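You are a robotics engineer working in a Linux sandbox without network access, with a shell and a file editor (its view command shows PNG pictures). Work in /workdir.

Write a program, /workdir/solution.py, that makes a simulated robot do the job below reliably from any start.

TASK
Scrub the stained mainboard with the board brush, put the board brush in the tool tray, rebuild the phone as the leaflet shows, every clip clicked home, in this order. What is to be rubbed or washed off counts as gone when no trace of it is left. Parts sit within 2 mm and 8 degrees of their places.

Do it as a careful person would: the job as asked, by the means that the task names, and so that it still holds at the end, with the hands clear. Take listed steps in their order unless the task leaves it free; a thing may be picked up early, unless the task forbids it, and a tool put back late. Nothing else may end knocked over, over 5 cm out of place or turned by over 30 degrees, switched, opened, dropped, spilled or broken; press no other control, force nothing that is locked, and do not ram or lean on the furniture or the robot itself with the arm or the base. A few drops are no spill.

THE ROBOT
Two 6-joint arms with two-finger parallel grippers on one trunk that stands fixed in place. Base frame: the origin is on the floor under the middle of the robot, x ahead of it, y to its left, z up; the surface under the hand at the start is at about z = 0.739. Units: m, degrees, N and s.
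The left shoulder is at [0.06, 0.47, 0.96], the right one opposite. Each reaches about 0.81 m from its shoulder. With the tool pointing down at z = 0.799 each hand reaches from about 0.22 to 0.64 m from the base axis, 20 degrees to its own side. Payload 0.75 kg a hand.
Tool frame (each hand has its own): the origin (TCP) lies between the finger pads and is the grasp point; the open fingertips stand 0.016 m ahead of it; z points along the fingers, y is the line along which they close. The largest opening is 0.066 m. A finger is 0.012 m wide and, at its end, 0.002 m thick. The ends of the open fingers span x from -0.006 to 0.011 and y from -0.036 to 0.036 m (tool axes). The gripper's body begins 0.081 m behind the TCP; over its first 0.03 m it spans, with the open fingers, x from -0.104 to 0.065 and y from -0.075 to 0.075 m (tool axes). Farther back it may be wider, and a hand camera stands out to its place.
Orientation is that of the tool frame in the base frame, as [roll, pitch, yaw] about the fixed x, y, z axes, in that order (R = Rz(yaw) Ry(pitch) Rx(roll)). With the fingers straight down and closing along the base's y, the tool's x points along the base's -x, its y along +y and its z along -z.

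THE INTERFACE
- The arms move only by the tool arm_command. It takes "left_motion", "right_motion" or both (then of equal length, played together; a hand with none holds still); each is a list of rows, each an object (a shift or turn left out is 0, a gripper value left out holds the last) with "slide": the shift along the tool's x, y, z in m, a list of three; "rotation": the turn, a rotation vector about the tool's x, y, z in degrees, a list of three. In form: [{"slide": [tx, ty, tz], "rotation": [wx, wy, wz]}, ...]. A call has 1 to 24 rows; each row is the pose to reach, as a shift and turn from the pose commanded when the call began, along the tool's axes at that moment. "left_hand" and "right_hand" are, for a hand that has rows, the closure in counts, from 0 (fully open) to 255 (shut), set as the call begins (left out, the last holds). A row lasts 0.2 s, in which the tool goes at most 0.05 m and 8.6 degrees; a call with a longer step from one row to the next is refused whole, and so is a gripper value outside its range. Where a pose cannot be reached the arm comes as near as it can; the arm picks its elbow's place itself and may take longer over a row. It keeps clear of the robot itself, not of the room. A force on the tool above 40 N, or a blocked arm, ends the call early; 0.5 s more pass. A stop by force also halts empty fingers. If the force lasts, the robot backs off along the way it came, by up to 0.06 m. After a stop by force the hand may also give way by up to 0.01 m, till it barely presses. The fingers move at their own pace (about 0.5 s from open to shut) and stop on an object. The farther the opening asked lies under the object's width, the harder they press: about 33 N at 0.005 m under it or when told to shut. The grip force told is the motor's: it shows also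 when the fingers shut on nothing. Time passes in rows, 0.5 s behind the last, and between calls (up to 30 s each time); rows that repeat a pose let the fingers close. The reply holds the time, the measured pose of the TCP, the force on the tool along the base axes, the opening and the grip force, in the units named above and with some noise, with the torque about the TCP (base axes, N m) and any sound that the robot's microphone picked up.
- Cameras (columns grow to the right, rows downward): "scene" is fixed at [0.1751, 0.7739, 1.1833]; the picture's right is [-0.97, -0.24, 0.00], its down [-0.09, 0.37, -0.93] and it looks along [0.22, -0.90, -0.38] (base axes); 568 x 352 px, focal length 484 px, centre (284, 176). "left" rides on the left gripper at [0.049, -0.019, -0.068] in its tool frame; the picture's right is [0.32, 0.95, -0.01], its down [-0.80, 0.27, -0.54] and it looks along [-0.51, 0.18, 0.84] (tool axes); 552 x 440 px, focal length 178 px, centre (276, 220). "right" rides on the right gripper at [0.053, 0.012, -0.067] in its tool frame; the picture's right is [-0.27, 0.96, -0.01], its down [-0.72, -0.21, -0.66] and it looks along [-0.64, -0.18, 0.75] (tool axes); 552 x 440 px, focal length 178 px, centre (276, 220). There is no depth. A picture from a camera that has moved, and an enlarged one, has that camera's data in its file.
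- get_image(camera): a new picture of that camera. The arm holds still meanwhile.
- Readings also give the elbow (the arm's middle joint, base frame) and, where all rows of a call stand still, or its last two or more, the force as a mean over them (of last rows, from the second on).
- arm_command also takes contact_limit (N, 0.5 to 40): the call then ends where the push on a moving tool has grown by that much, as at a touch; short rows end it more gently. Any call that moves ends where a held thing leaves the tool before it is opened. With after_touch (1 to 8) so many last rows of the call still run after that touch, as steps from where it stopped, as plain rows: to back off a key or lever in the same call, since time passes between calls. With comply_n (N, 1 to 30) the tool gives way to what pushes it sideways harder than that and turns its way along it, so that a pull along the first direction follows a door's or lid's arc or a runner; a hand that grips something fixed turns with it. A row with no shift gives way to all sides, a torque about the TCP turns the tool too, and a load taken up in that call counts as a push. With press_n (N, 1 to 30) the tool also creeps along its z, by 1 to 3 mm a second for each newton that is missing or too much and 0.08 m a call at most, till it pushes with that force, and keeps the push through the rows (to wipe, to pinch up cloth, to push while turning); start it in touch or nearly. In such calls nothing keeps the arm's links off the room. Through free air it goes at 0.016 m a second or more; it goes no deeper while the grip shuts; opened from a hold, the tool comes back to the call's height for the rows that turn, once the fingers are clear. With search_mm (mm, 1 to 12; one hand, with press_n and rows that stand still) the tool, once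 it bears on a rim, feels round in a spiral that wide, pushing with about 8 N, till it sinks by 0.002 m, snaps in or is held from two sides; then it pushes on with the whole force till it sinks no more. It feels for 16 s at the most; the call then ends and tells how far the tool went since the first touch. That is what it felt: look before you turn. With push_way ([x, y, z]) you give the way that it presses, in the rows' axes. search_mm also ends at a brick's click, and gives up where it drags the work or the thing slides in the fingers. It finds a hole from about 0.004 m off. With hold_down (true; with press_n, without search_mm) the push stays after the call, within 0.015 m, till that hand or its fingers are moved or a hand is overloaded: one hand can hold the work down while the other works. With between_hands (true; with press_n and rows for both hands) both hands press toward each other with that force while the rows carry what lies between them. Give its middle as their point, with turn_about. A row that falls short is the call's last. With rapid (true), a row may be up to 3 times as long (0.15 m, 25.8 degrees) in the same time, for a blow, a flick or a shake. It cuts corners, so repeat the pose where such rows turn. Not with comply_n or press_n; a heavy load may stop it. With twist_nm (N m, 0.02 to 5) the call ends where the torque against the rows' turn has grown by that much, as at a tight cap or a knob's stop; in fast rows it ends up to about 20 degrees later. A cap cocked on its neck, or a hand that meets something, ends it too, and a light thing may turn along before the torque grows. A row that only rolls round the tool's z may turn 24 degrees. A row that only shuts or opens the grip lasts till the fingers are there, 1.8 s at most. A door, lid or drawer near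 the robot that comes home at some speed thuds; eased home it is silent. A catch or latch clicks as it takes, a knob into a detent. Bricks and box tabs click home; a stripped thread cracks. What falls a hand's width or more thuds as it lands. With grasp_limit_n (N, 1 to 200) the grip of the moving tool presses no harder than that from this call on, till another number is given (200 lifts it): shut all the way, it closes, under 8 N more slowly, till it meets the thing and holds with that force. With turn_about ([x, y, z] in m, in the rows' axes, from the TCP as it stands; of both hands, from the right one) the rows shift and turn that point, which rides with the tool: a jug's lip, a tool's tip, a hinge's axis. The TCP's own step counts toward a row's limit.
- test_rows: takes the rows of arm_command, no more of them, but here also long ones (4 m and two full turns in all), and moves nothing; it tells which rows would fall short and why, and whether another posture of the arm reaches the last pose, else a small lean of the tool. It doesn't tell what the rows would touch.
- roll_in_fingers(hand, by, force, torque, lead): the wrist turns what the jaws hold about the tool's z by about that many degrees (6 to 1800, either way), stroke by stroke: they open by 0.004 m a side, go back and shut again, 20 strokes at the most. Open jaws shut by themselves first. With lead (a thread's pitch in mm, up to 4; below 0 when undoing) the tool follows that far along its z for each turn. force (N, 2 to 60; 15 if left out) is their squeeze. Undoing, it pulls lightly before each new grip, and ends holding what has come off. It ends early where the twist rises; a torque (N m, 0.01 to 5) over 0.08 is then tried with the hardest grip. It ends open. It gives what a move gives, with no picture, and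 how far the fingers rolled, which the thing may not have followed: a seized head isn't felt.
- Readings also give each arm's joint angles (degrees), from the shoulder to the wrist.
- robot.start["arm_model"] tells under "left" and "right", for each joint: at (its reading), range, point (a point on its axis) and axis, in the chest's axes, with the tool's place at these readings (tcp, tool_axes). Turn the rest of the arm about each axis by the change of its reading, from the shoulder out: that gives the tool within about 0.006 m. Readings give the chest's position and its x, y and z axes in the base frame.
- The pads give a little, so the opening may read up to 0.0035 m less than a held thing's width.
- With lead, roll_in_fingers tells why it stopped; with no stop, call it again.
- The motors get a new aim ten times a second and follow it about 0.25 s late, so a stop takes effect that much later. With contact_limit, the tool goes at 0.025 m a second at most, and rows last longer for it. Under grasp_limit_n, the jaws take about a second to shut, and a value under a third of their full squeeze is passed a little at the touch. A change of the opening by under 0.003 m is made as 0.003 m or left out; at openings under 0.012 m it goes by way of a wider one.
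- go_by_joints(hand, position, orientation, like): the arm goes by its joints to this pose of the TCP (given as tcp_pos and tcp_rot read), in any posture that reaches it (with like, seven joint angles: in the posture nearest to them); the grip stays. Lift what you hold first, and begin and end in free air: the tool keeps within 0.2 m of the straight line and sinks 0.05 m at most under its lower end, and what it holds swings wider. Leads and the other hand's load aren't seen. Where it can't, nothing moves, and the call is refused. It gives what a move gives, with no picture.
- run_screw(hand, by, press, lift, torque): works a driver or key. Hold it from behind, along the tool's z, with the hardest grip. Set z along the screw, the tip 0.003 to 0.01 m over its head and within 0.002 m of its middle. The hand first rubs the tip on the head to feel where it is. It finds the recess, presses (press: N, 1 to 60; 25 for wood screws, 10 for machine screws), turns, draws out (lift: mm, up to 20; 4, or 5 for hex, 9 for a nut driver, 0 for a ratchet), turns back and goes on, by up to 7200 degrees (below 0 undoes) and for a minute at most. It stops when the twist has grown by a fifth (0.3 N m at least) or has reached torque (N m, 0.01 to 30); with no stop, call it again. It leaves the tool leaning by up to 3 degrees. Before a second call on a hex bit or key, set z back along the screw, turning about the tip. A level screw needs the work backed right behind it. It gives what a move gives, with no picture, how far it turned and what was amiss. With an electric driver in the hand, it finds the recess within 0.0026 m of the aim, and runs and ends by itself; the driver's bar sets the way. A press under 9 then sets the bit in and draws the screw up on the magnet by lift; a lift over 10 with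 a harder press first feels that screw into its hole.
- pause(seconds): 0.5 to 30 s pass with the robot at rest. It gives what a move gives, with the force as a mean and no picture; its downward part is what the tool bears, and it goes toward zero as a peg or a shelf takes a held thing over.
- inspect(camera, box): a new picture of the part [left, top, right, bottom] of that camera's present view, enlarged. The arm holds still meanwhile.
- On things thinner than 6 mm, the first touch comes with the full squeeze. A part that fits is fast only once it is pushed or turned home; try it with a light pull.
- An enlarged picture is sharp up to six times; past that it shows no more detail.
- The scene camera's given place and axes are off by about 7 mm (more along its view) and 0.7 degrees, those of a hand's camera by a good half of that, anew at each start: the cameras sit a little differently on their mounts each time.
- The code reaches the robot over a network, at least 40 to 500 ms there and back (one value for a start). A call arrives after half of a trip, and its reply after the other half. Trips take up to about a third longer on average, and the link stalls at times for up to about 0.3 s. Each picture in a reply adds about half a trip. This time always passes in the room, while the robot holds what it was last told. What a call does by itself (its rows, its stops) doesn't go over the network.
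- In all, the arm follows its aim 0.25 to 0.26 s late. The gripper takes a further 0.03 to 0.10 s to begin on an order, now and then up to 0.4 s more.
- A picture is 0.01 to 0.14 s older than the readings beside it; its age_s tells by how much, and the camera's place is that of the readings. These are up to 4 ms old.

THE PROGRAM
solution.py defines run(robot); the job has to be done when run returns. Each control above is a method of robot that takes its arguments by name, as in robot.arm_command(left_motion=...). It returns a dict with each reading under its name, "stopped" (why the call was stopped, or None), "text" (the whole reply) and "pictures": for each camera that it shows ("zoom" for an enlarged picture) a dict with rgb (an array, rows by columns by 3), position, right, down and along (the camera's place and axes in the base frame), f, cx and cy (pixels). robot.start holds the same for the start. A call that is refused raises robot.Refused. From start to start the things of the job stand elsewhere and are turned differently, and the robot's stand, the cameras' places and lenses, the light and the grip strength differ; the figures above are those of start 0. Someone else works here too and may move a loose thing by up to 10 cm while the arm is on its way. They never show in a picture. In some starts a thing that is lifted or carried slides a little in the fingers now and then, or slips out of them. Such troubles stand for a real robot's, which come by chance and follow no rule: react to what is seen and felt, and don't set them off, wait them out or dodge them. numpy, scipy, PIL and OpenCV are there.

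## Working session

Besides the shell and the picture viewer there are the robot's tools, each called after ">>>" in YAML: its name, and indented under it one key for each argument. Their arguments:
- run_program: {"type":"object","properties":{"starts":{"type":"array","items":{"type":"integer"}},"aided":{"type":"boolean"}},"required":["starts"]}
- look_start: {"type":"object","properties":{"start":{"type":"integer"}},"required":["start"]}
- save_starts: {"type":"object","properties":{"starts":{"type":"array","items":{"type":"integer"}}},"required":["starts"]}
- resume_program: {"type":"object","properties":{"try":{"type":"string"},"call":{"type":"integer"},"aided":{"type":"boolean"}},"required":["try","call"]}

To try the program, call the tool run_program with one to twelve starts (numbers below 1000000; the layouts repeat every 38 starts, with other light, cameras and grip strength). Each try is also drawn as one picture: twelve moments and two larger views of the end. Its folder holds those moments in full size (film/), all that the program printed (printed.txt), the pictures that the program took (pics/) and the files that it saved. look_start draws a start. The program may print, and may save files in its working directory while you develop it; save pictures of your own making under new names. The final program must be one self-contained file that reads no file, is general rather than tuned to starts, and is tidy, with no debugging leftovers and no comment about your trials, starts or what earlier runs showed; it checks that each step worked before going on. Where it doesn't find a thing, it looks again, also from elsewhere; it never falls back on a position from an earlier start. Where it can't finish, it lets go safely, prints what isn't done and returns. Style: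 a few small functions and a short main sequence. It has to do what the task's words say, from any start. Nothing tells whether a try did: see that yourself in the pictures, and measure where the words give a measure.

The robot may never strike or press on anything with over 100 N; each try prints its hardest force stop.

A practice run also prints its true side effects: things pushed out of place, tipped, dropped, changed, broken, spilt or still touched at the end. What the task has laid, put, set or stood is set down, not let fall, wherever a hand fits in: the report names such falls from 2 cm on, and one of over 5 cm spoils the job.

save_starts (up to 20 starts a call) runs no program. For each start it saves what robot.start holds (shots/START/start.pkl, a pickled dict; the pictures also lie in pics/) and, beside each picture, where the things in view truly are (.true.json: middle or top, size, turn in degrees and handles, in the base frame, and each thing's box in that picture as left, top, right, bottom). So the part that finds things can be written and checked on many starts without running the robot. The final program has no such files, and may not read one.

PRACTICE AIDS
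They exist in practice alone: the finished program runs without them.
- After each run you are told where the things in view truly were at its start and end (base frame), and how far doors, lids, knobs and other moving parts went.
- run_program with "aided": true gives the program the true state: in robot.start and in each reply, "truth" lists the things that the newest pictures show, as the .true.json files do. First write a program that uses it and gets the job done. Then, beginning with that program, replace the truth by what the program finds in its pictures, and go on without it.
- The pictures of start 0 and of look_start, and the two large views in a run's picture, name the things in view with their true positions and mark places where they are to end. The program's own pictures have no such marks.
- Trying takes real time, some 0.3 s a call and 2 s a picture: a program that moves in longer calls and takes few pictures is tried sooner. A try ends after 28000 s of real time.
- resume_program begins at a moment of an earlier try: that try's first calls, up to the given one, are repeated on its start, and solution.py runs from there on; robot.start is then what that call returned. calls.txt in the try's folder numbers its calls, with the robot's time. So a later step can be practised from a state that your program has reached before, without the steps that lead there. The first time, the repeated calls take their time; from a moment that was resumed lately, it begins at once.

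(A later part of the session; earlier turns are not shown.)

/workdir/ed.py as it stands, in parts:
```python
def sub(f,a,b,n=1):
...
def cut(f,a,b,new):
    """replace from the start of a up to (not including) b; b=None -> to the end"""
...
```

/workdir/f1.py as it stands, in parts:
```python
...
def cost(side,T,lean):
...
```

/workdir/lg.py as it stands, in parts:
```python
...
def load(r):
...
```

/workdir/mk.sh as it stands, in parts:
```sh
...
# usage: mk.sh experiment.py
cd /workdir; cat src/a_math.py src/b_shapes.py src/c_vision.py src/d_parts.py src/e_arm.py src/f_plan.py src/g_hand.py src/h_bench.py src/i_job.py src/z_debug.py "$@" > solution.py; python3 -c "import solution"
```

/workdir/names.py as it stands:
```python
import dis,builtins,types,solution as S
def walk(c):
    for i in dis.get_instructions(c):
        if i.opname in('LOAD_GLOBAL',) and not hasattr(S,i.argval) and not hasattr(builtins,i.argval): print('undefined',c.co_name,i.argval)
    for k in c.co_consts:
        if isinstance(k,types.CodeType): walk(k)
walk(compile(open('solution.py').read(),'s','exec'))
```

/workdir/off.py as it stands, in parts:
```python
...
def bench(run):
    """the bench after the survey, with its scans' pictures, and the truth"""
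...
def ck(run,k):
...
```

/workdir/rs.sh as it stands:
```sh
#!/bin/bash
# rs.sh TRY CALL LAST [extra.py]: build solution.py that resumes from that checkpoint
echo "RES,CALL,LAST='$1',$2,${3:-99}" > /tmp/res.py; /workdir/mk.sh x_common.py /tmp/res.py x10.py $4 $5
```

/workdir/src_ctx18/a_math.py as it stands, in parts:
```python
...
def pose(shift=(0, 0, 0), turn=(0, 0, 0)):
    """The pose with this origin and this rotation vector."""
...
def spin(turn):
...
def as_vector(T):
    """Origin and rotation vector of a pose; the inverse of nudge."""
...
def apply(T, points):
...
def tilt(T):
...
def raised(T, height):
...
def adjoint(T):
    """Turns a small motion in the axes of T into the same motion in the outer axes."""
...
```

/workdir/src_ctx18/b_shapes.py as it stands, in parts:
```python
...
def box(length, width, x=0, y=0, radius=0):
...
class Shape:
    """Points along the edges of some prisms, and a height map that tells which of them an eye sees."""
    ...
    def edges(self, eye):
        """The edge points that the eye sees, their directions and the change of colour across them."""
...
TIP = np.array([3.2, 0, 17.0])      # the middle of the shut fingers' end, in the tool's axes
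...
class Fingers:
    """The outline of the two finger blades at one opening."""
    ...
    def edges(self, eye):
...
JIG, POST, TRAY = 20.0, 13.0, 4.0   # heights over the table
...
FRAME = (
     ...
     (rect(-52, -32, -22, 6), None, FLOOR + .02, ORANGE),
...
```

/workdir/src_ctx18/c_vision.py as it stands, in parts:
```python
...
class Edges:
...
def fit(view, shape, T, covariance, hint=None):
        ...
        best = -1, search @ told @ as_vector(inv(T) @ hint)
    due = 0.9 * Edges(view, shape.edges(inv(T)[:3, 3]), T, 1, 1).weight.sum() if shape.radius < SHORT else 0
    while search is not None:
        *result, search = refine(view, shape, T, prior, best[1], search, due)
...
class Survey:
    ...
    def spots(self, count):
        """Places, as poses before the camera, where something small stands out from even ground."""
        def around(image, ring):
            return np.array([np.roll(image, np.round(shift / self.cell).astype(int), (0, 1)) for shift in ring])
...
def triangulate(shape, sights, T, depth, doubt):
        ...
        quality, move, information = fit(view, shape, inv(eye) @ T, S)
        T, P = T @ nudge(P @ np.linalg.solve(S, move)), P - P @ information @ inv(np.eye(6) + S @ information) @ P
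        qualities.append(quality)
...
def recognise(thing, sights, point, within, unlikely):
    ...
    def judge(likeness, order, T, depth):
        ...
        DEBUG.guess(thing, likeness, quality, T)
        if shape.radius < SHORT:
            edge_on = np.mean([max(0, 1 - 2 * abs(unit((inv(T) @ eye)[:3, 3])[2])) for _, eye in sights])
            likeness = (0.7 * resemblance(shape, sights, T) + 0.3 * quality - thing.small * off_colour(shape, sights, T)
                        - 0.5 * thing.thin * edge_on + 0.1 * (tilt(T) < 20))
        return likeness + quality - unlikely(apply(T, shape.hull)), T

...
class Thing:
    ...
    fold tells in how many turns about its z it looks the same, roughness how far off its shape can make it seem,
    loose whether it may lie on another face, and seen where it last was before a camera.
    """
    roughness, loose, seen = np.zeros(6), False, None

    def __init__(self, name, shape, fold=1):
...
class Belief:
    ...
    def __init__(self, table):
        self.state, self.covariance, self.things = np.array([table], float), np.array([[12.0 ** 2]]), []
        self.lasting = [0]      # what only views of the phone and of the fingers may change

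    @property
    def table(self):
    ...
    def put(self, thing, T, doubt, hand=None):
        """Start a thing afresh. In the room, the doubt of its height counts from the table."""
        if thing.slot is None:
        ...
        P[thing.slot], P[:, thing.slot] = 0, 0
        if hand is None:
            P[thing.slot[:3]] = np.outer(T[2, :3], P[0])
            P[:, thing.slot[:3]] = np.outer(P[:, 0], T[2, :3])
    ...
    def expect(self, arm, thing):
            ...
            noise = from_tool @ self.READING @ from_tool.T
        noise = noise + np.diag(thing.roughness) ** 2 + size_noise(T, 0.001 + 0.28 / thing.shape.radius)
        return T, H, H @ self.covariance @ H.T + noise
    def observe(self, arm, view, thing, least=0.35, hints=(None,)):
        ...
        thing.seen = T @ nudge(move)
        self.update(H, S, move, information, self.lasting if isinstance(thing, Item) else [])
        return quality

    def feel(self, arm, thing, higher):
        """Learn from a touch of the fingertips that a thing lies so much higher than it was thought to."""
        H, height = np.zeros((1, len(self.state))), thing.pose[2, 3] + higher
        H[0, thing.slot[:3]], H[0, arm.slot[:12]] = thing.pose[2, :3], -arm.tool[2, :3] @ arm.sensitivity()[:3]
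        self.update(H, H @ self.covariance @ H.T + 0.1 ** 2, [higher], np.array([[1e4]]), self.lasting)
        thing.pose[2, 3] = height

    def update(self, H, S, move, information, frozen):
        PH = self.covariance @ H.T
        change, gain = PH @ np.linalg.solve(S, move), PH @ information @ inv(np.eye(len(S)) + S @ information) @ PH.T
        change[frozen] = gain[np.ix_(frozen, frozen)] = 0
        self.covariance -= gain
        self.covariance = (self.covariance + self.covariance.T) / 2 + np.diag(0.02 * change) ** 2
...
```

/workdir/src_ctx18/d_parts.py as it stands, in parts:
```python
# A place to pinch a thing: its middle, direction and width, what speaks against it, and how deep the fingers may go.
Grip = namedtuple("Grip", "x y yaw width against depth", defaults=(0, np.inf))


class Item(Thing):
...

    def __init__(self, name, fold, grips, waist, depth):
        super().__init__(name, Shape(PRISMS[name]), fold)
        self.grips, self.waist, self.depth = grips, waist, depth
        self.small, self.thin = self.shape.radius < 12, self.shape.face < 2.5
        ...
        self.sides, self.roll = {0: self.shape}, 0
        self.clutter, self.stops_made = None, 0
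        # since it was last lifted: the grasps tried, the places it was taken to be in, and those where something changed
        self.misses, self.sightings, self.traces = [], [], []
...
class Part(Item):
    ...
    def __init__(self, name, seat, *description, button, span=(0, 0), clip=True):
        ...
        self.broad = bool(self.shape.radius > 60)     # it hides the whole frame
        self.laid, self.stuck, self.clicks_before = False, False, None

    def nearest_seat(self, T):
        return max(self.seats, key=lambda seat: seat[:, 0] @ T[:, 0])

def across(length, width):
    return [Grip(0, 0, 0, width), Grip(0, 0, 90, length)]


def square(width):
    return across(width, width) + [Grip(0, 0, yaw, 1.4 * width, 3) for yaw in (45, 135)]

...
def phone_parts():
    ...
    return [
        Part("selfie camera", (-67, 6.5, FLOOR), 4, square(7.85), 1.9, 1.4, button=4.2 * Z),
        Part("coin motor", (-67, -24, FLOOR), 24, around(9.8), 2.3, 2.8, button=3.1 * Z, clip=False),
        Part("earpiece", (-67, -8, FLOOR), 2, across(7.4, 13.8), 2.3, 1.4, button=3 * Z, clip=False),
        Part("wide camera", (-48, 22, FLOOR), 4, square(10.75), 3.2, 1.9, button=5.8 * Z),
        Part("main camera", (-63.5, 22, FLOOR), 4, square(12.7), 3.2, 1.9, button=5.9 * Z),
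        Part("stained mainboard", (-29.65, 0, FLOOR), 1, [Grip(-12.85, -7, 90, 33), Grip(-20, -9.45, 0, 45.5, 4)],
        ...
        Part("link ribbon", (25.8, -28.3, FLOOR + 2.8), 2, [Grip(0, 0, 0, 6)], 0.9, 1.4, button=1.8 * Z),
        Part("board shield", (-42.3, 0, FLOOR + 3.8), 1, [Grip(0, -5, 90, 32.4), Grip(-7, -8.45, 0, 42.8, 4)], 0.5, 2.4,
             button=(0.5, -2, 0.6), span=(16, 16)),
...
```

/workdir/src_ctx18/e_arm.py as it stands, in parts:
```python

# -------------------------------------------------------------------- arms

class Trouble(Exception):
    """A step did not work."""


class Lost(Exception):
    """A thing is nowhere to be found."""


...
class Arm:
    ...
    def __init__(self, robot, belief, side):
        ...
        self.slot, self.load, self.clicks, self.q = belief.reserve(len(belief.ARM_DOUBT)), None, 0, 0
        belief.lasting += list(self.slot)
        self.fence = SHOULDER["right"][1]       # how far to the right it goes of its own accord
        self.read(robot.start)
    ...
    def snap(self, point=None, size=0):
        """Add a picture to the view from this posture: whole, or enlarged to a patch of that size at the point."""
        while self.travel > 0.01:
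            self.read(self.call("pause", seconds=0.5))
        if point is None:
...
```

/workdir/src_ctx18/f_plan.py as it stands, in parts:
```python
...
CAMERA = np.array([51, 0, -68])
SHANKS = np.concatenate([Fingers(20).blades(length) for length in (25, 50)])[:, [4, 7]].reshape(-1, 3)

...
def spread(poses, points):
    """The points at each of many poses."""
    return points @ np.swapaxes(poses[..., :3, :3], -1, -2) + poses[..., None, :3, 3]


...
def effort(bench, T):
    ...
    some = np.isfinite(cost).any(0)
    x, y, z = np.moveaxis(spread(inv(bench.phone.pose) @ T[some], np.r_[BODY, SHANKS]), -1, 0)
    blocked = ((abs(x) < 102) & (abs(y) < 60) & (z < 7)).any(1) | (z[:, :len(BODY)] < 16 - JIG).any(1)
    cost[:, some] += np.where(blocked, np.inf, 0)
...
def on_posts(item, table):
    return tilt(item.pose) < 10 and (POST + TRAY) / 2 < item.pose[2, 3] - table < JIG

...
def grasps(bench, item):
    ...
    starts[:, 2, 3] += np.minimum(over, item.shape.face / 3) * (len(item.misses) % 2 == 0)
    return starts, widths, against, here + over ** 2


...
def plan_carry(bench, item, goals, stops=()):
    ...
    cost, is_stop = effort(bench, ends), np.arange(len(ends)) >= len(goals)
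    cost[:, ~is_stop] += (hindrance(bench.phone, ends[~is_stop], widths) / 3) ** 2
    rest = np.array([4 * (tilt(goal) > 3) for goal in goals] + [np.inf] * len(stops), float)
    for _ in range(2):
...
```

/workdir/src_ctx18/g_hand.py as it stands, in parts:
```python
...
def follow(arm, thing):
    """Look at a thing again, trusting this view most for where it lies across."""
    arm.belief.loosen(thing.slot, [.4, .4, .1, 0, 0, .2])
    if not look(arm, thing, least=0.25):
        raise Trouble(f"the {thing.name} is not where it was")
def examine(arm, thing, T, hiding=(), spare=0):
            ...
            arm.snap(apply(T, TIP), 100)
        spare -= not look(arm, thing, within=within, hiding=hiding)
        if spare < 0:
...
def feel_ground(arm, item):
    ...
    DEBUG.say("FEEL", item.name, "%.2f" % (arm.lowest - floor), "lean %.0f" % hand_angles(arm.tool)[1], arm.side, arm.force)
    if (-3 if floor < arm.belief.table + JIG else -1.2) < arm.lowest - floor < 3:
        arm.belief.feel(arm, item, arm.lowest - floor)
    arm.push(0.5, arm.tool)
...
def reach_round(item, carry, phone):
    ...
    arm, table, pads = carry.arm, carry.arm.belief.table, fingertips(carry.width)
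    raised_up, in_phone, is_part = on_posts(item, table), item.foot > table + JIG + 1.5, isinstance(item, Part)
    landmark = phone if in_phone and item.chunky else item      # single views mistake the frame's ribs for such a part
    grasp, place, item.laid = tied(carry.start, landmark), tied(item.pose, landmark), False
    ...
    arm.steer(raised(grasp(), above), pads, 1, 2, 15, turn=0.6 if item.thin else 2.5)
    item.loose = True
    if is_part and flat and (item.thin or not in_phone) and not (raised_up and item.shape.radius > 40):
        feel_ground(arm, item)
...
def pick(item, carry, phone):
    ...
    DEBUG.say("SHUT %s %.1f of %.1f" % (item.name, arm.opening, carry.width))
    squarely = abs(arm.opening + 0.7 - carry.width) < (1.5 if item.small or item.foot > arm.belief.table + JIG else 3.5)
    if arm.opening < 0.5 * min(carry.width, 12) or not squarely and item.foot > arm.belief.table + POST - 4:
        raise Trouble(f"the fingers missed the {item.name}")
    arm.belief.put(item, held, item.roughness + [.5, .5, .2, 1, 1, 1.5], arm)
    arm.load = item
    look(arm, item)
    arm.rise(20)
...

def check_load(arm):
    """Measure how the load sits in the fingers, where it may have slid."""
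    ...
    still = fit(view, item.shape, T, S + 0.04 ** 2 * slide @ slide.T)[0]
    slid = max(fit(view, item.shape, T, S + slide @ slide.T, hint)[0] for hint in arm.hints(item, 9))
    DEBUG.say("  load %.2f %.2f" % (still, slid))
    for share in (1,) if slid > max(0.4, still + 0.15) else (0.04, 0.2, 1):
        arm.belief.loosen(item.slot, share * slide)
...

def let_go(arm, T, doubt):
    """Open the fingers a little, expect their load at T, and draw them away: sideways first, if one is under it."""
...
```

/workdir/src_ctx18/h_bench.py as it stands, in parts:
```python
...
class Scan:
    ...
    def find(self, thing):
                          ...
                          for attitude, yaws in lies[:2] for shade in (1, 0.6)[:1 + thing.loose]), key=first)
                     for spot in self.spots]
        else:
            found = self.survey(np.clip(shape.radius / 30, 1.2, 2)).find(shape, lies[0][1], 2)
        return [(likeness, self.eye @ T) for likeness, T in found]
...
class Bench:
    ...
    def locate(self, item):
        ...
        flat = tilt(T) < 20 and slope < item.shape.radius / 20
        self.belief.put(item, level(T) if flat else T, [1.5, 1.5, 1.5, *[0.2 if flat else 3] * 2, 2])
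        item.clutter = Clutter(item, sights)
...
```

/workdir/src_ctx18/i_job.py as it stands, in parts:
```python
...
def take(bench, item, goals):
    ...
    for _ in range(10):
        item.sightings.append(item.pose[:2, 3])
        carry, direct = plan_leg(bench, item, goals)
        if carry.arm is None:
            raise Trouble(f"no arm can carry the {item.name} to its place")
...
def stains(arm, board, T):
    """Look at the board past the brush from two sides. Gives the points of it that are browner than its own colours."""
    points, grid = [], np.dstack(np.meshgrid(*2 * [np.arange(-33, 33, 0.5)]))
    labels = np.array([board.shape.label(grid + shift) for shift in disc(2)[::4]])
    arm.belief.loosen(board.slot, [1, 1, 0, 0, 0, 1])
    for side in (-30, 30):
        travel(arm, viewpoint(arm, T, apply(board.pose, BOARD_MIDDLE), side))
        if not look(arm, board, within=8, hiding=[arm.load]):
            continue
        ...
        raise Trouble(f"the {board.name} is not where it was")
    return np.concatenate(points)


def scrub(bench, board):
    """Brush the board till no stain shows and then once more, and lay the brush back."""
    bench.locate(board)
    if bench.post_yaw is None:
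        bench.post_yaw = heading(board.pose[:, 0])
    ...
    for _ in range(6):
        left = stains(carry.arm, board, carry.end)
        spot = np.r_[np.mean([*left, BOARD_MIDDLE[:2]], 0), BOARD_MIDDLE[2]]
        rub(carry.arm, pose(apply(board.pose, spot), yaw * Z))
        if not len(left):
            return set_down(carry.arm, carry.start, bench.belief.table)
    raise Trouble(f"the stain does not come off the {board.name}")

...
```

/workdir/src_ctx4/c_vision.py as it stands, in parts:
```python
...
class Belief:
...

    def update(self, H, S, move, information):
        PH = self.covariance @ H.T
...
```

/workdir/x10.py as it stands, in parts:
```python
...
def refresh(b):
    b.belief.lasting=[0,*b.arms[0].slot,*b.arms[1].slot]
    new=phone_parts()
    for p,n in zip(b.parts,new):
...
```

```bash
cd /workdir && grep -n "^POST\|^JIG\|^TRAY\|^FLOOR\|^TIP\|^BLADE\|POST," src/b_shapes.py src/a_math.py | cut -c1-220; sed -n '/^class Shape/,$p' src/b_shapes.py | head -130; cat t89.py
```

```text
src/b_shapes.py:125:TIP = np.array([3.2, 0, 17.0])      # the middle of the shut fingers' end, in the tool's axes
src/b_shapes.py:126:TIP_WIDTH = 11.6                    # as far as touching goes
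src/b_shapes.py:127:BLADE_END = TIP + [[5, 1.6, 0], [5, 0, 0], [-5, 0, 0], [-5, 1.6, 0]]
src/b_shapes.py:128:BLADE_TAPER = np.array([[.202, .437, -1], [.123, .089, -1], [-.328, .086, -1], [-.25, .437, -1]])
src/b_shapes.py:165:FLOOR = 3.4         # the inside of the frame, over the top of the jig
src/b_shapes.py:166:JIG, POST, TRAY = 20.0, 13.0, 4.0   # heights over the table
src/b_shapes.py:168:JIG_TOP = [(box(193.3, 109.3, radius=1), None, -0.1, 70)] + [prism for corner in rect(-1, 1, -1, 1) for prism in (
class Shape:
    """Points along the edges of some prisms, and a height map that tells which of them an eye sees."""
    CELL = 0.07

    def __init__(self, prisms):
        self.prisms = prisms = sorted(prisms, key=lambda prism: prism[2])
        extent = np.ptp(np.concatenate([rings(prism[0])[0] for prism in prisms]), axis=0).max()
        self.step = np.clip(extent / 60, 0.5, 1.5)
        traces = [self.trace(ring, foot, top) for outline, foot, top, _ in prisms for ring in rings(outline)]
        self.points, self.ways = np.hsplit(np.concatenate(traces), 2)
        self.low, self.high = self.points.min(0), self.points.max(0)
        self.labels = np.zeros(self.cell(self.high + 1).astype(int)[::-1], np.uint8)
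        for label, prism in enumerate(prisms, 1):
            cv2.fillPoly(self.labels, [np.int32(self.cell(ring) * 16) for ring in rings(prism[0])], label, shift=4)
        self.tops = np.array([-1e3] + [prism[2] for prism in prisms])
        self.colours = np.log(12 + np.array([np.full(3, np.nan if c is None else c, float)
                                             for c in [None] + [prism[3] for prism in prisms]]))
        self.face = np.median(self.tops[self.labels[::4, ::4][self.labels[::4, ::4] > 0]])
        self.radius = norm(self.points - self.face * Z, axis=1).max()
        self.hull = np.r_[self.points[::3], self.points[::3] * [1, 1, 0]]

    def trace(self, ring, foot, top):
        """Rows of point and direction along the edges of one wall."""
        sides = np.roll(ring, -1, 0) - ring
        ends, ways = np.cumsum(norm(sides, axis=1)), unit(sides)
        along = np.arange(self.step / 2, ends[-1], self.step)
        i = np.searchsorted(ends, along)
        flat = ring[i] + sides[i] + ways[i] * (along - ends[i])[:, None]
        rows = [np.c_[flat, np.full(len(i), z), ways[i], np.zeros(len(i))] for z in (top, foot) if z is not None]
        if foot is not None:
            rows += [[[*corner, z, *Z]] for corner in ring[::1 + len(ring) // 20]
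                     for z in np.arange(foot + self.step, top - self.step / 2, self.step)]
        return np.concatenate(rows)

    def cell(self, points):
        return (points[..., :2] - self.low[:2] + 1) / self.CELL

    def label(self, points):
        i = (self.cell(points) + 0.5).astype(int)
        rows, columns = self.labels.shape
        return self.labels[i[..., 1].clip(0, rows - 1), i[..., 0].clip(0, columns - 1)]

    def clearance(self, points, margin):
        """How far the lowest of these points is above the shape, were they this far off to any side."""
        tops = np.max([self.tops[self.label(points[..., :2] + shift)] for shift in disc(2 * margin)[::4]], 0)
        return (points[..., 2] - tops).min(-1)

    def corners(self, least=5):
        low, high = np.minimum(self.low, -least), np.maximum(self.high, least)
        return np.c_[rect(low[0], high[0], low[1], high[1]), np.zeros(4)]

    def cast(self, eye, points):
        """For the rays through these points: the prism hit, whether on its side, and how far before the point."""
        axis = np.argmax(abs(eye) * [1, 1, max(2, self.radius / 4)])
        levels = np.arange(self.low[axis] - 0.25, self.high[axis] + 0.5, 0.25)
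        levels = np.union1d(levels, self.tops[1:] if axis == 2 else [])[::-1 if eye[axis] > 0 else 1]
        rays, rows = unit(points - eye), np.arange(len(points))
        depth = (levels - points[:, [axis]]) / rays[:, [axis]]
        samples = points[:, None] + rays[:, None] * depth[..., None]
        labels, z = self.label(samples), samples[..., 2]
        hit = (self.low[2] < z + 1e-4) & (z - 1e-4 < self.tops[labels])
        k = hit.argmax(1)
        label, before = np.where(hit.any(1), labels[rows, k], 0), z[rows, k - 1]
        side = (self.low[2] < before + 1e-4) & (before - 1e-4 < self.tops[label])
        return np.where(before + 1e-4 < self.low[2], label > 0, label), side, np.where(label > 0, -depth[rows, k], -1e3)

    def edges(self, eye):
        """The edge points that the eye sees, their directions and the change of colour across them."""
        across = 0.17 * unit(np.cross(self.points - eye, self.ways))
        (a, side_a, near_a), (b, side_b, near_b) = (self.cast(eye, self.points + s * across) for s in (-1, 1))
        distinct = np.where(side_a & side_b, abs(near_a - near_b) > 1, (a != b) | (side_a != side_b))
        seen = distinct & (abs(np.maximum(near_a, near_b)) < 0.8) & (np.minimum(near_a, near_b) < 0.2)
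        return self.points[seen], self.ways[seen], (self.colours[b] - self.colours[a])[seen]

    def drawing(self, cell, background, attitude):
        """Its colours and its area from above when it is turned so, with the middle of its face in the middle."""
        n = int(self.radius / cell) + 4
        steps = (np.arange(-3 * n, 3 * n) + 0.5) * cell / 3
        points = (np.stack(np.meshgrid(steps, steps), -1) @ attitude[:2, :3] + self.face * Z).reshape(-1, 3)
        label, side = self.cast(1e4 * attitude[2, :3], points)[:2] if tilt(attitude) else (self.label(points), False)
        palette = np.c_[np.exp(self.colours), np.ones(len(self.colours))]
        palette[np.isnan(palette[:, 0]), :3] = PLATE
        palette[0, :3], palette[0, 3] = background, 0
        fine = np.float32(palette)[label]
        fine[side] *= [0.7, 0.7, 0.7, 1]
        return cv2.resize(fine.reshape(6 * n, 6 * n, 4), (2 * n, 2 * n), interpolation=cv2.INTER_AREA)


TIP = np.array([3.2, 0, 17.0])      # the middle of the shut fingers' end, in the tool's axes
TIP_WIDTH = 11.6                    # as far as touching goes
BLADE_END = TIP + [[5, 1.6, 0], [5, 0, 0], [-5, 0, 0], [-5, 1.6, 0]]
BLADE_TAPER = np.array([[.202, .437, -1], [.123, .089, -1], [-.328, .086, -1], [-.25, .437, -1]])


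class Fingers:
    """The outline of the two finger blades at one opening."""
    step, radius = 1.0, np.inf

    def __init__(self, opening):
        self.opening = opening

    def blades(self, length):
        corners = np.r_[BLADE_END, BLADE_END + length * BLADE_TAPER] + self.opening / 2 * Y
        return [corners, corners * [1, -1, 1]]

    def outline(self):
        """Points all round the ends of the blades."""
        rims = np.array([blade[4:] for length in range(0, 12) for blade in self.blades(length)])
        return np.linspace(rims, np.roll(rims, 1, 1), 6).reshape(-1, 3)

    def edges(self, eye):
        points, ways = [], []
        for corners in self.blades(16):
            for a, b in corners[[[0, 4], [0, 1], [1, 5], [1, 2], [2, 6]]]:
                side = (corners - eye) @ unit(np.cross(a - eye, b - a))
                if side.min() > -0.05 or side.max() < 0.05:
                    for along in np.arange(0.8, norm(b - a) - 0.6, self.step):
                        points.append(a + along * unit(b - a))
                        ways.append(-np.sign(side.sum()) * unit(b - a))
        return np.array(points), np.array(ways), np.ones((len(points), 3))


# --------------------------------------------------------------- the phone
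# Each part's axes are those of the phone once it is in: x from the cameras to the charging port.

BLACK, DARK, GREY, PLATE, TRAY_WHITE, WHITE = 25, 48, 130, 170, 215, 245
TEAL, GREEN, BLUE = (35, 85, 105), (40, 110, 65), (55, 90, 170)
GOLD, ORANGE, COPPER = (190, 160, 60), (210, 125, 55), (170, 115, 55)
FLOOR = 3.4         # the inside of the frame, over the top of the jig
JIG, POST, TRAY = 20.0, 13.0, 4.0   # heights over the table
from t87 import *
O={k:s for s,k,a,b in pickle.load(open('sim.pkl','rb'))};R=[]
for d in D:
    if d['prev'] is None or d['name'] not in parts: continue
    p=D[d['prev']];sh=parts[d['name']].shape;T=d['T'];va,vb=V(p),V(d);va.screens=vb.screens
    a,b=(Edges(v,sh.edges(inv(T)[:3,3]),T,1.5,0.12).score.ravel() for v in(va,vb))
    c=np.corrcoef(a,b)[0,1] if len(a)==len(b)>0 else -1
    R.append((O.get(d['k'],-1),c,d['ld'][1]>max(.4,d['ld'][0]+.15),d['k']))
R=np.array(R);sm=R[:,0]>-1;fl=R[:,2]>0
print('unequal',(R[:,1]==-1).sum(),len(R))
print(' '.join('%.2f:%.2f'%tuple(r[:2]) for r in sorted(R[sm&fl].tolist())))
B=np.arange(0,1.01,.1)
print(np.histogram(R[sm&~fl,1].clip(0),B)[0],np.histogram(R[~sm&~fl,1].clip(0),B)[0])
for r in sorted(R[~sm&fl].tolist(),key=lambda r:r[1])[-14:]: d=D[int(r[3])];print('%.2f'%r[1],d['run'],d['id'],d['name'],d['ld'],d['move'])
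```

```bash
cd /workdir && for d in runs/047_*; do echo $d $(tail -1 $d/calls.txt 2>/dev/null | cut -c1-60) $(grep -c . $d/log.txt); done; ls runs/047_start304 | head; grep -n "6600" src/*.py x_common.py | cut -c1-200; cat x_common.py | head -20; grep "CHECK\|^.\{0,12\}ck\|cpu" runs/047_start304/log.txt | tail -4 | cut -c1-150
```

```text
runs/047_start304 2797 4314.6 s go_by_joints 875
runs/047_start308 4570 6442.3 s arm_command 1227
runs/047_start309 4764 6170.5 s arm_command 1217
runs/047_start311 3509 5133.2 s arm_command 809
runs/047_start314 2667 3343.7 s go_by_joints 815
runs/047_start316 3844 6787.0 s arm_command 994
runs/047_start324 2612 4172.9 s go_by_joints 747
runs/047_start325 3000 4254.2 s go_by_joints 844
runs/047_start330 2265 2899.2 s go_by_joints 732
runs/047_start333 3528 4398.2 s go_by_joints 976
runs/047_start337 4996 6213.1 s inspect 1412
runs/047_start340 2451 5612.9 s inspect 440
calls.txt
change851.png
ck1030.pkl
ck1211.pkl
ck1351.pkl
ck1476.pkl
ck168.pkl
ck1691.pkl
ck1858.pkl
ck2161.pkl
src/z_debug.py:135:                    if time.time() - c.t0 > getattr(c, 'cap', 6600): raise KeyError('TIME CAP')

say=DEBUG.say
def tpose(n):
    t=DEBUG.truth[n];return pose(np.r_[t['centre'][:2],t['foot_top_z'][0]]*1000,t['yaw']*Z)
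def rel(n):
    t=DEBUG.truth[n];return np.round(as_vector(inv(tpose('phone frame'))@tpose(n))[[0,1,2,5]],1),'tilt',t['tilt'],'h',round(1000*(t['foot_top_z'][1]-t['foot_top_z'][0]))
[2393 3719s] CHECKPOINT 13 fingerprint sensor cpu 391
[2545 3931s] CHECKPOINT 14 back cover cpu 400
[2663 4113s] CHECKPOINT 15 camera bezel cpu 414
[2797 4311s] CHECKPOINT end
```

```bash
cd /workdir && cat t87.py | head -20; cat > t93.py <<'E'
from t87 import *
R={}
for d in D:
    if d['name'] not in parts: continue
    sh=parts[d['name']].shape;T=d['T'];v=V(d)
    e=sh.edges(inv(T)[:3,3]);w=Edges(v,e,T,1,1).weight.sum()
    R.setdefault(d['name'],[]).append((w/len(sh.points),w/max(1,len(e[0]))))
for n,r in R.items(): print(n,len(r),np.round(np.percentile(r,[0,5,25,50,90],axis=0).T,2).tolist())
E
timeout 120 python3 -u t93.py; cat ed.py
```

```text
from off import *
import pickle
D=pickle.load(open('loads.pkl','rb'));parts={p.name:p for p in phone_parts()}
def V(d): return mkview({0:d['pic']},[0],d['screens'])
def imprint(view,shape,T):
    plane=facing(apply(T,shape.face/2*Z),np.eye(4));cell=shape.radius/60;half=shape.radius*1.3+2
    image,shown=top_view(view,plane,half,cell)
    C=apply(T,shape.hull);C=apply(inv(plane),C*(plane[:3,3]@plane[:3,2]/(C@plane[:3,2]))[:,None])
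    mask=np.zeros(shown.shape,np.uint8);cv2.fillConvexPoly(mask,cv2.convexHull(np.int32(C[:,:2]/cell+len(mask)/2)),1)
    return features(image)[...,:2],(cv2.dilate(mask,np.ones((7,7)))>0)&shown,image
if __name__=='__main__':
  out=[]
  for d in D:
    if d['prev'] is None or d['name'] not in parts or not parts[d['name']].small: continue
    p=D[d['prev']];sh=parts[d['name']].shape;T=p['T']@nudge(p['move'])
    va,vb=V(p),V(d);va.screens=vb.screens=[]
    a,m,ia=imprint(va,sh,T);b,m2,ib=imprint(vb,sh,T)
    plane=facing(apply(T,sh.face/2*Z),np.eye(4));g=(np.indices(m.shape)[::-1].reshape(2,-1).T-len(m)/2)*sh.radius/60
    m=m&m2&V(p).clear(apply(plane,np.c_[g,0*g[:,0]]),.8).reshape(m.shape)
    a=a*m[...,None];s=(a*b).sum()/np.sqrt((a*a).sum()*((b*b).sum(2)*m).sum())
selfie camera 124 [[0.08, 0.12, 0.22, 0.24, 0.28], [0.14, 0.33, 0.39, 0.44, 0.5]]
coin motor 125 [[0.13, 0.26, 0.33, 0.37, 0.43], [0.44, 0.48, 0.62, 0.71, 0.8]]
earpiece 119 [[0.15, 0.25, 0.29, 0.37, 0.44], [0.36, 0.39, 0.47, 0.59, 0.68]]
wide camera 135 [[0.19, 0.25, 0.29, 0.32, 0.42], [0.38, 0.47, 0.52, 0.56, 0.71]]
main camera 119 [[0.29, 0.3, 0.35, 0.38, 0.44], [0.57, 0.58, 0.63, 0.65, 0.74]]
stained mainboard 125 [[0.63, 0.65, 0.69, 0.75, 0.79], [0.66, 0.68, 0.76, 0.8, 0.83]]
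loudspeaker 122 [[0.15, 0.42, 0.44, 0.46, 0.48], [0.67, 0.67, 0.7, 0.71, 0.73]]
charging board 119 [[0.48, 0.51, 0.53, 0.55, 0.63], [0.63, 0.64, 0.67, 0.71, 0.76]]
flat battery 114 [[0.17, 0.46, 0.52, 0.52, 0.56], [0.73, 0.75, 0.84, 0.88, 0.92]]
link ribbon 96 [[0.27, 0.27, 0.35, 0.4, 0.55], [0.34, 0.35, 0.43, 0.51, 0.71]]
board shield 110 [[0.41, 0.47, 0.49, 0.51, 0.55], [0.56, 0.68, 0.71, 0.74, 0.9]]
fingerprint sensor 107 [[0.38, 0.41, 0.45, 0.49, 0.55], [0.59, 0.61, 0.66, 0.72, 0.8]]
back cover 107 [[0.16, 0.2, 0.47, 0.5, 0.76], [0.45, 0.46, 0.48, 0.52, 0.78]]
camera bezel 97 [[0.5, 0.51, 0.53, 0.57, 0.59], [0.68, 0.69, 0.72, 0.75, 0.87]]
def sub(f,a,b,n=1):
    f='/workdir/src/'+f.replace('.py','')+'.py' if '/' not in f else f
    s=open(f).read()
    assert s.count(a)>=1,('missing',f,a[:60])
    assert n==0 or s.count(a)==n,('count',s.count(a),f,a[:60])
    open(f,'w').write(s.replace(a,b))
def cut(f,a,b,new):
    """replace from the start of a up to (not including) b; b=None -> to the end"""
    f='/workdir/src/'+f.replace('.py','')+'.py' if '/' not in f else f
    s=open(f).read();assert s.count(a)==1,('count',s.count(a),a[:60]);i=s.index(a);j=len(s) if b is None else s.index(b,i+1)
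    open(f,'w').write(s[:i]+new+s[j:])
```

```bash
cd /workdir && cat > e50.py <<'E'
from ed import *
# --- filter
sub('c_vision','''        self.lasting = [0]      # what only views of the phone and of the fingers may change
''','')
sub('c_vision','''    loose whether it may lie on another face, and seen where it last was before a camera.
    """
    roughness, loose, seen = np.zeros(6), False, None
''','''    loose whether it may lie on another face, seen where it last was before a camera,
    and landmark whether it is known well enough to tell of the arms' errors.
    """
    roughness, loose, seen, landmark = np.zeros(6), False, None, True
''')
sub('c_vision','''        """Start a thing afresh. In the room, the doubt of its height counts from the table."""''',
 '''        """Start a thing afresh. The doubt of a landmark's height counts from the table."""''')
sub('c_vision','''        if hand is None:
''','''        if thing.landmark and hand is None:
''')
sub('c_vision','''        noise = noise + np.diag(thing.roughness)''','''        H[:, arm.slot] *= thing.landmark
        noise = noise + np.diag(thing.roughness)''')
sub('c_vision','''information, self.lasting if isinstance(thing, Item) else [])''','information)')
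sub('c_vision','''    def feel(self, arm, thing, higher):''','''    def feel(self, thing, higher):''')
sub('c_vision','''        H[0, thing.slot[:3]], H[0, arm.slot[:12]] = thing.pose[2, :3], -arm.tool[2, :3] @ arm.sensitivity()[:3]
        self.update(H, H @ self.covariance @ H.T + 0.1 ** 2, [higher], np.array([[1e4]]), self.lasting)
''','''        H[0, thing.slot[:3]] = thing.pose[2, :3]
        self.update(H, H @ self.covariance @ H.T + 0.25 ** 2, [higher], np.array([[1e4]]))
''')
sub('c_vision','move, information, frozen):','move, information):')
sub('c_vision','''        change[frozen] = gain[np.ix_(frozen, frozen)] = 0
''','')
sub('e_arm','''        belief.lasting += list(self.slot)
''','')
sub('g_hand','arm.belief.feel(arm, ','arm.belief.feel(',2)
sub('h_bench','[1.5, 1.5, 1.5, *[0.2 if flat else 3] * 2, 2]','[2.5, 2.5, 2.5, *[0.35 if flat else 3] * 2, 2]')
sub('g_hand','''    arm.belief.loosen(thing.slot, [.4, .4, .1, 0, 0, .2])
''','''    arm.belief.loosen(thing.slot, [.5, .5, .1 if thing.landmark else .2, 0, 0, .2])
''')
sub('g_hand','''        spare -= not look(''','''        if not thing.landmark:
            arm.belief.loosen(thing.slot, [.4, .4, .4, .05, .05, .1])
        spare -= not look(''')
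sub('i_job','''    arm.belief.loosen(board.slot, [1, 1, 0, 0, 0, 1])
    for side in (-30, 30):
''','''    for side in (-30, 30):
        arm.belief.loosen(board.slot, [1.5, 1.5, .5, .1, .1, 1])
''')
sub('c_vision','''    due = 0.9 * Edges(view, shape.edges(inv(T)[:3, 3]), T, 1, 1).weight.sum() if shape.radius < SHORT else 0
''','''    due = 0
    if shape.radius < SHORT:
        edges = shape.edges(inv(T)[:3, 3])
        due = max(0.9 * Edges(view, edges, T, 1, 1).weight.sum(), 0.3 * len(edges[0]))
''')
# --- parts
sub('d_parts','''    """

    def __init__(self, name, fold, grips''','''    """
    landmark = False

    def __init__(self, name, fold, grips''')
sub('d_parts','''        self.clutter, self.stops_made = None, 0
''','''        self.clutter, self.on_jig, self.stops_made, self.last_view = None, False, 0, None
''')
sub('d_parts','''Grip = namedtuple("Grip", "x y yaw width against depth", defaults=(0, np.inf))
''','''Grip = namedtuple("Grip", "x y yaw width against depth", defaults=(0, np.inf))
SKEW = 6    # what speaks against a grip over the corners, which turns the thing as it shuts
''')
cut('d_parts','def across(','def around(','''def across(length, width):
    skew = [Grip(0, 0, yaw, abs(spin(yaw * Z)[:2, 1]) @ [length, width], SKEW) for yaw in range(0, 180, 15) if yaw % 90]
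    return [Grip(0, 0, 0, width), Grip(0, 0, 90, length)] + skew


''')
sub('d_parts','square(7.85)','across(7.85, 7.85)');sub('d_parts','square(10.75)','across(10.75, 10.75)');sub('d_parts','square(12.7)','across(12.7, 12.7)')
sub('d_parts','0, 42.8, 4)], 0.5','0, 42.8, 5.9)], 0.5')
sub('d_parts','''        self.laid, self.stuck, self.clicks_before = False, False, None
''','''        self.laid, self.stuck, self.clicks_before = False, False, None
        self.rubbed, self.clean = False, False
''')
# --- time limit
sub('e_arm','''class Lost(Exception):
    """A thing is nowhere to be found."""
''','''class Hopeless(Exception):
    """There is no point in trying again."""
''')
for f in('h_bench','i_job'): sub(f,'Lost','Hopeless',0)
sub('./x10.py','Lost','Hopeless',0)
sub('./x10.py','''    b.belief.lasting=[0,*b.arms[0].slot,*b.arms[1].slot]
''','')
sub('e_arm','''# -------------------------------------------------------------------- arms
''','''# -------------------------------------------------------------------- arms

PATIENCE = 7200     # after so many seconds the job is given up

''')
sub('e_arm','''        while self.travel > 0.01:
''','''        if self.reply["time_s"] > PATIENCE:
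            raise Hopeless("the job takes too long")
        while self.travel > 0.01:
''')
# --- planning
sub('f_plan','''SHANKS = ''','''HOUSING = CAMERA + np.c_[box(29, 60), np.full(4, 7)]
SHANKS = ''')
sub('f_plan','''np.r_[BODY, SHANKS]), -1, 0)
    blocked = ((abs(x) < 102) & (abs(y) < 60) & (z < 7))''','''np.r_[BODY, HOUSING, SHANKS]), -1, 0)
    blocked = ((abs(x) < 99.5) & (abs(y) < 57.5) & (z < 7))''')
sub('f_plan','''tilt(item.pose) < 10 and (POST + TRAY) / 2 < item.pose[2, 3] - table < JIG''','''tilt(item.pose) < 10 and item.pose[2, 3] - table > (POST + TRAY) / 2 and not item.on_jig''')
sub('f_plan','''here + over ** 2
''','''here + over ** 2 + 2 * intrusion(bench.phone, starts, widths) ** 2


def intrusion(phone, T, widths):
    """How deep fingers that are open round things of these widths would be in the jig at the tool poses T."""
    blades = np.array([np.vstack(Fingers(width + 7).blades(9) + Fingers(width + 7).blades(20)) for width in widths])
    x, y, z = np.moveaxis(spread(inv(phone.pose) @ T, blades), -1, 0)
    return np.min([98 - abs(x), 56 - abs(y), -1 - z], 0).max(-1).clip(0)
''')
sub('f_plan','''    cost[:, ~is_stop] += (hindrance(bench.phone, ends[~is_stop], widths) / 3) ** 2
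''','''    flat_view = np.maximum(0, 38 - ends[~is_stop][..., 2, :3] @ (CAMERA - TIP)) * isinstance(item, Part)
    cost[:, ~is_stop] += ((hindrance(bench.phone, ends[~is_stop], widths) / 3) ** 2 + (flat_view / 5) ** 2
                          + np.where(against < SKEW, 0, np.inf))
''')
sub('i_job','''        item.sightings.append(item.pose[:2, 3])
''','''        item.sightings.append(item.pose[:2, 3])
        item.on_jig = bool(bench.surface(item.middle))
''')
# --- handling
sub('g_hand','''    if (-3 if floor < arm.belief.table + JIG else -1.2) < ''','''    if (-1.2 if item.on_jig else -3) < ''')
sub('g_hand','''    raised_up, in_phone, is_part = on_posts(item, table), item.foot > table + JIG + 1.5, isinstance(item, Part)
''','''    raised_up, is_part = on_posts(item, table), isinstance(item, Part)
    in_phone = item.on_jig and item.foot > table + JIG + 1.5
''')
sub('g_hand','''    item.loose = True
    if is_part and flat''','''    if norm(arm.tip - apply(raised(grasp(), above), TIP)) > 3.5:
        raise Trouble(f"the fingers do not get over the {item.name}")
    item.loose = True
    if is_part and flat''')
sub('g_hand','''(1.5 if item.small or item.foot > arm.belief.table + JIG else 3.5)
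    if arm.opening < 0.5 * min(carry.width, 12) or not squarely and item.foot > arm.belief.table + POST - 4:
''','''(1.5 if item.small or item.on_jig else 3.5)
    on_table = item.foot < arm.belief.table + POST - 4
    if not (0.5 * min(carry.width, 12) < arm.opening < carry.width + 2.5 and (squarely or on_table)):
''')
sub('g_hand','''    arm.load = item
''','''    arm.load, item.last_view = item, None
''')
cut('g_hand','def check_load(','def let_go(','''def unmoved(item, view, T):
    """Whether the edges about a small item in the fingers look as they did in the last view of it."""
    before, item.last_view = item.last_view, view
    if before is None or not item.small:
        return False
    before.screens = view.screens
    then, now = (Edges(each, item.shape.edges(inv(T)[:3, 3]), T, 1.5, 0.12).score.ravel() for each in (before, view))
    return len(then) == len(now) > 0 and np.corrcoef(then, now)[0, 1] > 0.3


def check_load(arm):
    """Measure how the load sits in the fingers, where it may have slid."""
    item, before = arm.load, arm.load.pose
    slide = adjoint(inv(item.pose) @ pose(TIP - 2 * Z)) * [3, 0.5, 3, 3, 12, 3]
    arm.snap(item.middle, 2 * item.shape.radius + 22)
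    (T, _, S), view = arm.belief.expect(arm, item), arm.sight()[0]
    still = fit(view, item.shape, T, S + 0.04 ** 2 * slide @ slide.T)[0]
    slid = 0 if unmoved(item, view, T) else max(fit(view, item.shape, T, S + slide @ slide.T, hint)[0]
                                                for hint in arm.hints(item, 9))
    DEBUG.say("  load %.2f %.2f" % (still, slid))
    for share in (1,) if slid > max(0.4, still + 0.15) else (0.04, 0.2, 1):
        arm.belief.loosen(item.slot, share * slide)
        if arm.see(item, 0.18, within=9 * (share == 1)):
            break
    else:
        raise Trouble(f"the {item.name} is not to be seen in the fingers")
    if tilt(inv(before) @ item.pose) > 22:
        raise Trouble(f"the {item.name} has swung round in the fingers")


''')
# --- search
sub('h_bench','''                     for spot in self.spots]
''','''                     for spot in self.spots]
            found += self.survey(1).find(shape, lies[0][1], 2) if thing.loose else []
''')
# --- scrub
sub('i_job','''    """Look at the board past the brush from two sides. Gives the points of it that are browner than its own colours."""''',
 '''    """Look at the board past the brush from two sides. Gives, for each view, its points that are browner than it."""''')
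sub('i_job','''    return np.concatenate(points)
''','''    return points
''')
sub('i_job','''    bench.locate(board)
    if bench.post_yaw''','''    if board.clean:
        return
    bench.locate(board)
    if bench.post_yaw''')
sub('i_job','''        left = stains(carry.arm, board, carry.end)
''','''        views = stains(carry.arm, board, carry.end)
        left = np.concatenate(views)
        board.clean = board.rubbed and len(views) == 2 and not len(left)
''')
sub('i_job','''        if not len(left):
            return set_down(carry.arm, carry.start, bench.belief.table)
''','''        board.rubbed = True
        if not len(left):
            set_down(carry.arm, carry.start, bench.belief.table)
            return
''')
E
python3 e50.py && grep -n "Lost\|lasting" src/*.py *.sh smoke.py off.py names.py | head; ./rs.sh x 0 && python3 names.py; timeout 250 python3 -u smoke.py 046_start295 2>&1 | tail -30 | cut -c1-170
```

```text
sm.sh:3:for d in /workdir/runs/$1*; do echo "== ${d##*/}"; grep -h "${2:-CHECKP\|TROUBLE\|MISFIT\|OFFSET\|height\|Error\|Lost\|pop}" $d/log.txt | sed 's/  */ /g; s/CHECKPOINT/CK/; s/\[ /[/g; s/ \]/]/g; s/\. / /g; s/ camera//; s/stained //' | cut -c1-${W:-130}; done
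scrubbing the stained mainboard the board brush gives way in the fingers 0s
fitting the selfie camera the selfie camera does not come away freely 3s
fitting the coin motor the coin motor is not at its seat 4s
fitting the earpiece the earpiece is not at its seat 4s
fitting the wide camera the wide camera is not at its seat 4s
fitting the main camera the main camera is not at its seat 4s
fitting the stained mainboard the stained mainboard does not come away freely 3s
fitting the loudspeaker the loudspeaker is not at its seat 4s
fitting the charging board the charging board is not at its seat 3s
fitting the flat battery the flat battery is not at its seat 2s
fitting the link ribbon the link ribbon is not at its seat 1s
fitting the board shield the board shield is not at its seat 4s
fitting the fingerprint sensor the fingerprint sensor does not come away freely 2s
fitting the back cover the back cover is not at its seat 3s
fitting the camera bezel the camera bezel is not at its seat 3s
```

```bash
cd /workdir && cat > t94.py <<'E'
from t87 import *
for d in D:
    if d['prev'] is None or d['name'] not in parts or not parts[d['name']].small: continue
    if not (d['ld'][1]>max(.4,d['ld'][0]+.15) or d['ld'][0]<.2): continue
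    p=D[d['prev']];sh=parts[d['name']].shape;T=d['T'];va,vb=V(p),V(d);va.screens=vb.screens
    a,b=(Edges(v,sh.edges(inv(T)[:3,3]),T,1.5,0.12).score.ravel() for v in(va,vb))
    c=np.corrcoef(a,b)[0,1] if len(a)==len(b)>0 else -1
    if c>.3: print('%.2f'%c,d['run'],d['id'],d['name'][:8],d['ld'],'prev',p['id'],p['ld'],p['prev'] is None,np.round(d['move'],1))
E
timeout 120 python3 -u t94.py
```

```text
0.60 043:158 350 fingerpr (0.52, 0.7) prev 347 (0.63, 0.64) True [-2.7 -3.5  6.3 -6.3  3.   0.2]
0.79 043:159 87 coin mot (0.34, 0.69) prev 85 (0.45, 0.6) False [ -7.6  -8.2   2.1 -13.7  27.9   0.2]
0.41 043:160 357 fingerpr (0.42, 0.58) prev 355 (0.63, 0.64) False [-1.2  0.8  1.7  4.3  3.7 -0.4]
0.60 043:164 58 selfie c (0.5, 0.84) prev 56 (0.76, 0.77) False [-0.7  5.2  3.2 10.5  0.4 -0.1]
0.53 043:164 62 selfie c (0.52, 0.76) prev 60 (0.73, 0.82) False [ -6.7   0.9   0.5   2.7 -13.    1.4]
0.47 043:168 84 coin mot (0.41, 0.62) prev 81 (0.57, 0.6) True [ 0.2  0.1 -0.2  3.1  5.9  0. ]
0.34 043:168 134 wide cam (0.52, 0.69) prev 131 (0.71, 0.77) True [ 0.  -0.7  0.4 -5.4 -0.1  0.6]
0.54 043:180 55 selfie c (0.55, 0.84) prev 52 (0.75, 0.76) True [-8.3  1.9  3.8  2.1 -2.   0.8]
0.57 043:181 86 coin mot (0.58, 0.81) prev 83 (0.58, 0.58) True [-4.1  0.9  3.4  9.6  8.3  0.1]
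0.33 043:181 88 coin mot (0.47, 0.78) prev 86 (0.58, 0.81) False [ 2.8  8.7 -5.6  2.7  2.5 -0.1]
0.72 046:276 143 main cam (0.56, 0.78) prev 140 (0.66, 0.72) True [-0.3  0.2 -0.6  2.1  5.5  0.2]
0.34 046:283 342 fingerpr (0.46, 0.63) prev 340 (0.65, 0.66) False [-1.4  1.6  1.7  7.1  4.2  0.4]
0.54 047:311 203 selfie c (0.46, 0.67) prev 200 (0.76, 0.76) True [ 1.1 -4.  -1.5 28.6  0.7 -0.1]
0.67 047:314 78 selfie c (0.35, 0.58) prev 76 (0.6, 0.62) False [-7.1 -1.3 -5.8  0.2  9.1 -0. ]
0.72 047:316 67 selfie c (0.54, 0.78) prev 65 (0.64, 0.56) False [-0.2  4.3  3.2 12.8  1.2 -0.3]
0.63 047:333 90 coin mot (0.52, 0.69) prev 87 (0.47, 0.59) True [ 5.9  0.7 -1.9 -1.2 10.5  0.1]
```

```bash
cd /workdir && cat > e51.py <<'E'
from ed import *
sub('g_hand','''    slid = 0 if unmoved(item, view, T) else max(fit(view, item.shape, T, S + slide @ slide.T, hint)[0]
                                                for hint in arm.hints(item, 9))
''','''    slid = max(fit(view, item.shape, T, S + slide @ slide.T, hint)[0] for hint in arm.hints(item, 9))
    farther = (0.2, 1) if unmoved(item, view, T) else (1,)
''')
sub('g_hand','for share in (1,) if slid','for share in farther if slid')
E
python3 e51.py; ./rs.sh x 0; sed -n 1,60p off.py | grep -n "^def \|^from\|^import"; cat > t95.py <<'E'
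from off import *
import glob,time,pickle
import inspect
print(inspect.getsource(ck))
E
timeout 120 python3 -u t95.py; grep -h "CHECKPOINT" runs/047_start311/log.txt runs/047_start316/log.txt runs/047_start340/log.txt| head -24 | cut -c1-70
```

```text
2:from solution import *
3:import lg,sys
4:def views(run):
7:def mkview(P,ids,screens=()):
11:import glob
12:def bench(run):
17:def eye_of(b,p):
19:def true_pose(b,truth,n):
22:def ck(run,k):
def ck(run,k):
    for f in sorted(glob.glob(lg.rundir(run)+'/ck*.pkl'),key=lambda f:int(f.split('ck')[-1][:-4])):
        b,kk=DEBUG.restore(None,f)
        if kk==k: return b

[168 153s] CHECKPOINT 0 stained mainboard cpu 23
[1507 1935s] CHECKPOINT 1 board brush cpu 242
[1577 2019s] CHECKPOINT 2 selfie camera cpu 257
[2841 4265s] CHECKPOINT 3 coin motor cpu 1496
[3036 4593s] CHECKPOINT 4 earpiece cpu 1615
[3177 4741s] CHECKPOINT 5 wide camera cpu 1623
[3372 4971s] CHECKPOINT 6 main camera cpu 1649
[179 251s] CHECKPOINT 0 stained mainboard cpu 22
[348 649s] CHECKPOINT 1 board brush cpu 44
[472 854s] CHECKPOINT 2 selfie camera cpu 64
[991 1818s] CHECKPOINT 3 coin motor cpu 183
[1104 2036s] CHECKPOINT 4 earpiece cpu 243
[1464 2688s] CHECKPOINT 5 wide camera cpu 324
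[1686 3132s] CHECKPOINT 6 main camera cpu 425
[2128 3915s] CHECKPOINT 7 stained mainboard cpu 550
[2282 4167s] CHECKPOINT 8 loudspeaker cpu 562
[2469 4472s] CHECKPOINT 9 charging board cpu 581
[2660 4794s] CHECKPOINT 10 flat battery cpu 611
[2835 5091s] CHECKPOINT 11 link ribbon cpu 630
[2956 5289s] CHECKPOINT 12 board shield cpu 642
[3265 5816s] CHECKPOINT 13 fingerprint sensor cpu 677
[3516 6251s] CHECKPOINT 14 back cover cpu 723
[3761 6652s] CHECKPOINT 15 camera bezel cpu 744
[172 249s] CHECKPOINT 0 stained mainboard cpu 23
```

```bash
cd /workdir && sed -n 17,22p off.py; cat > t95.py <<'E'
from off import *
import time,resource
run='047_start316'
b=ck(run,14)
new={p.name:p for p in phone_parts()}
b.phone.shape=Shape(FRAME)
b.arm.load=new['coin motor']
def show(p,tag):
    t=time.time();p.on_jig=bool(b.surface(p.middle));p.stops_made=0
    c,direct=plan_leg(b,p,[b.phone.pose@T for T in p.ways_in])
    if c.arm is None: print(tag,p.name,'none');return
    print(tag,p.name[:9],c.arm.side,direct,np.round(hand_angles(c.start)),np.round(hand_angles(c.end)),'w %.1f cost %.1f'%(c.width,c.cost),'%.1fs'%(time.time()-t),resource.getrusage(0).ru_maxrss//1000)
print(np.round(as_vector(b.phone.pose)))
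for n in('selfie camera','loudspeaker'):
    p=new[n];p.clutter=lambda x:0
    for xy,yaw in(((0,-60-7*(n[0]=='l')),20),((30,61+7*(n[0]=='l')),40),((103+7*(n[0]=='l'),0),0),((-130,80),10)):
        T=b.phone.pose@pose([*xy,-JIG],yaw*Z);b.belief.put(p,T,np.ones(6));show(p,str(xy))
E
timeout 200 python3 -u t95.py
```

```text
def eye_of(b,p):
    A=[a for a in b.arms if a.side==p[6]][0];return A.pose_at(p[7])@A.mount
def true_pose(b,truth,n):
    def tp(t): return pose(np.r_[(t.get('centre') or t['top'])[:2],t['foot_top_z'][0] if 'foot_top_z' in t else t['top'][2]-.004]*1000,t['yaw']*Z)
    return level(b.phone.pose)@inv(tp(truth['phone frame']))@tp(truth[n])
def ck(run,k):
[578. -47. 757.  -0.   0. -83.]
(0, -60) selfie ca right False [-168.  -10.    0.] [-76. -10.   0.] w 9.6 cost 18.2 1.3s 512
(30, 61) selfie camera none
(103, 0) selfie ca right False [-83. -20.   0.] [  3. -20.   0.] w 7.8 cost 14.7 1.1s 542
(-130, 80) selfie ca left False [-223.  -35.    0.] [-73. -35.   0.] w 10.7 cost 17.3 1.3s 542
(0, -67) loudspeak right True [27. 25.  0.] [ 7. 25.  0.] w 20.0 cost 3.8 0.9s 542
(30, 68) loudspeaker none
(110, 0) loudspeak right False [-83. -30.  -0.] [-209.  -30.   -0.] w 26.6 cost 7.8 1.1s 544
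(-130, 80) loudspeak left False [-223.  -35.    0.] [ 20. -35.  -0.] w 33.0 cost 13.1 1.2s 544
```

```bash
cd /workdir && sed -i "s/'cap', 6600/'cap', 5700/" src/z_debug.py && ./rs.sh x 0 && cp -r src src_ctx19
```

```text
(no output)
```

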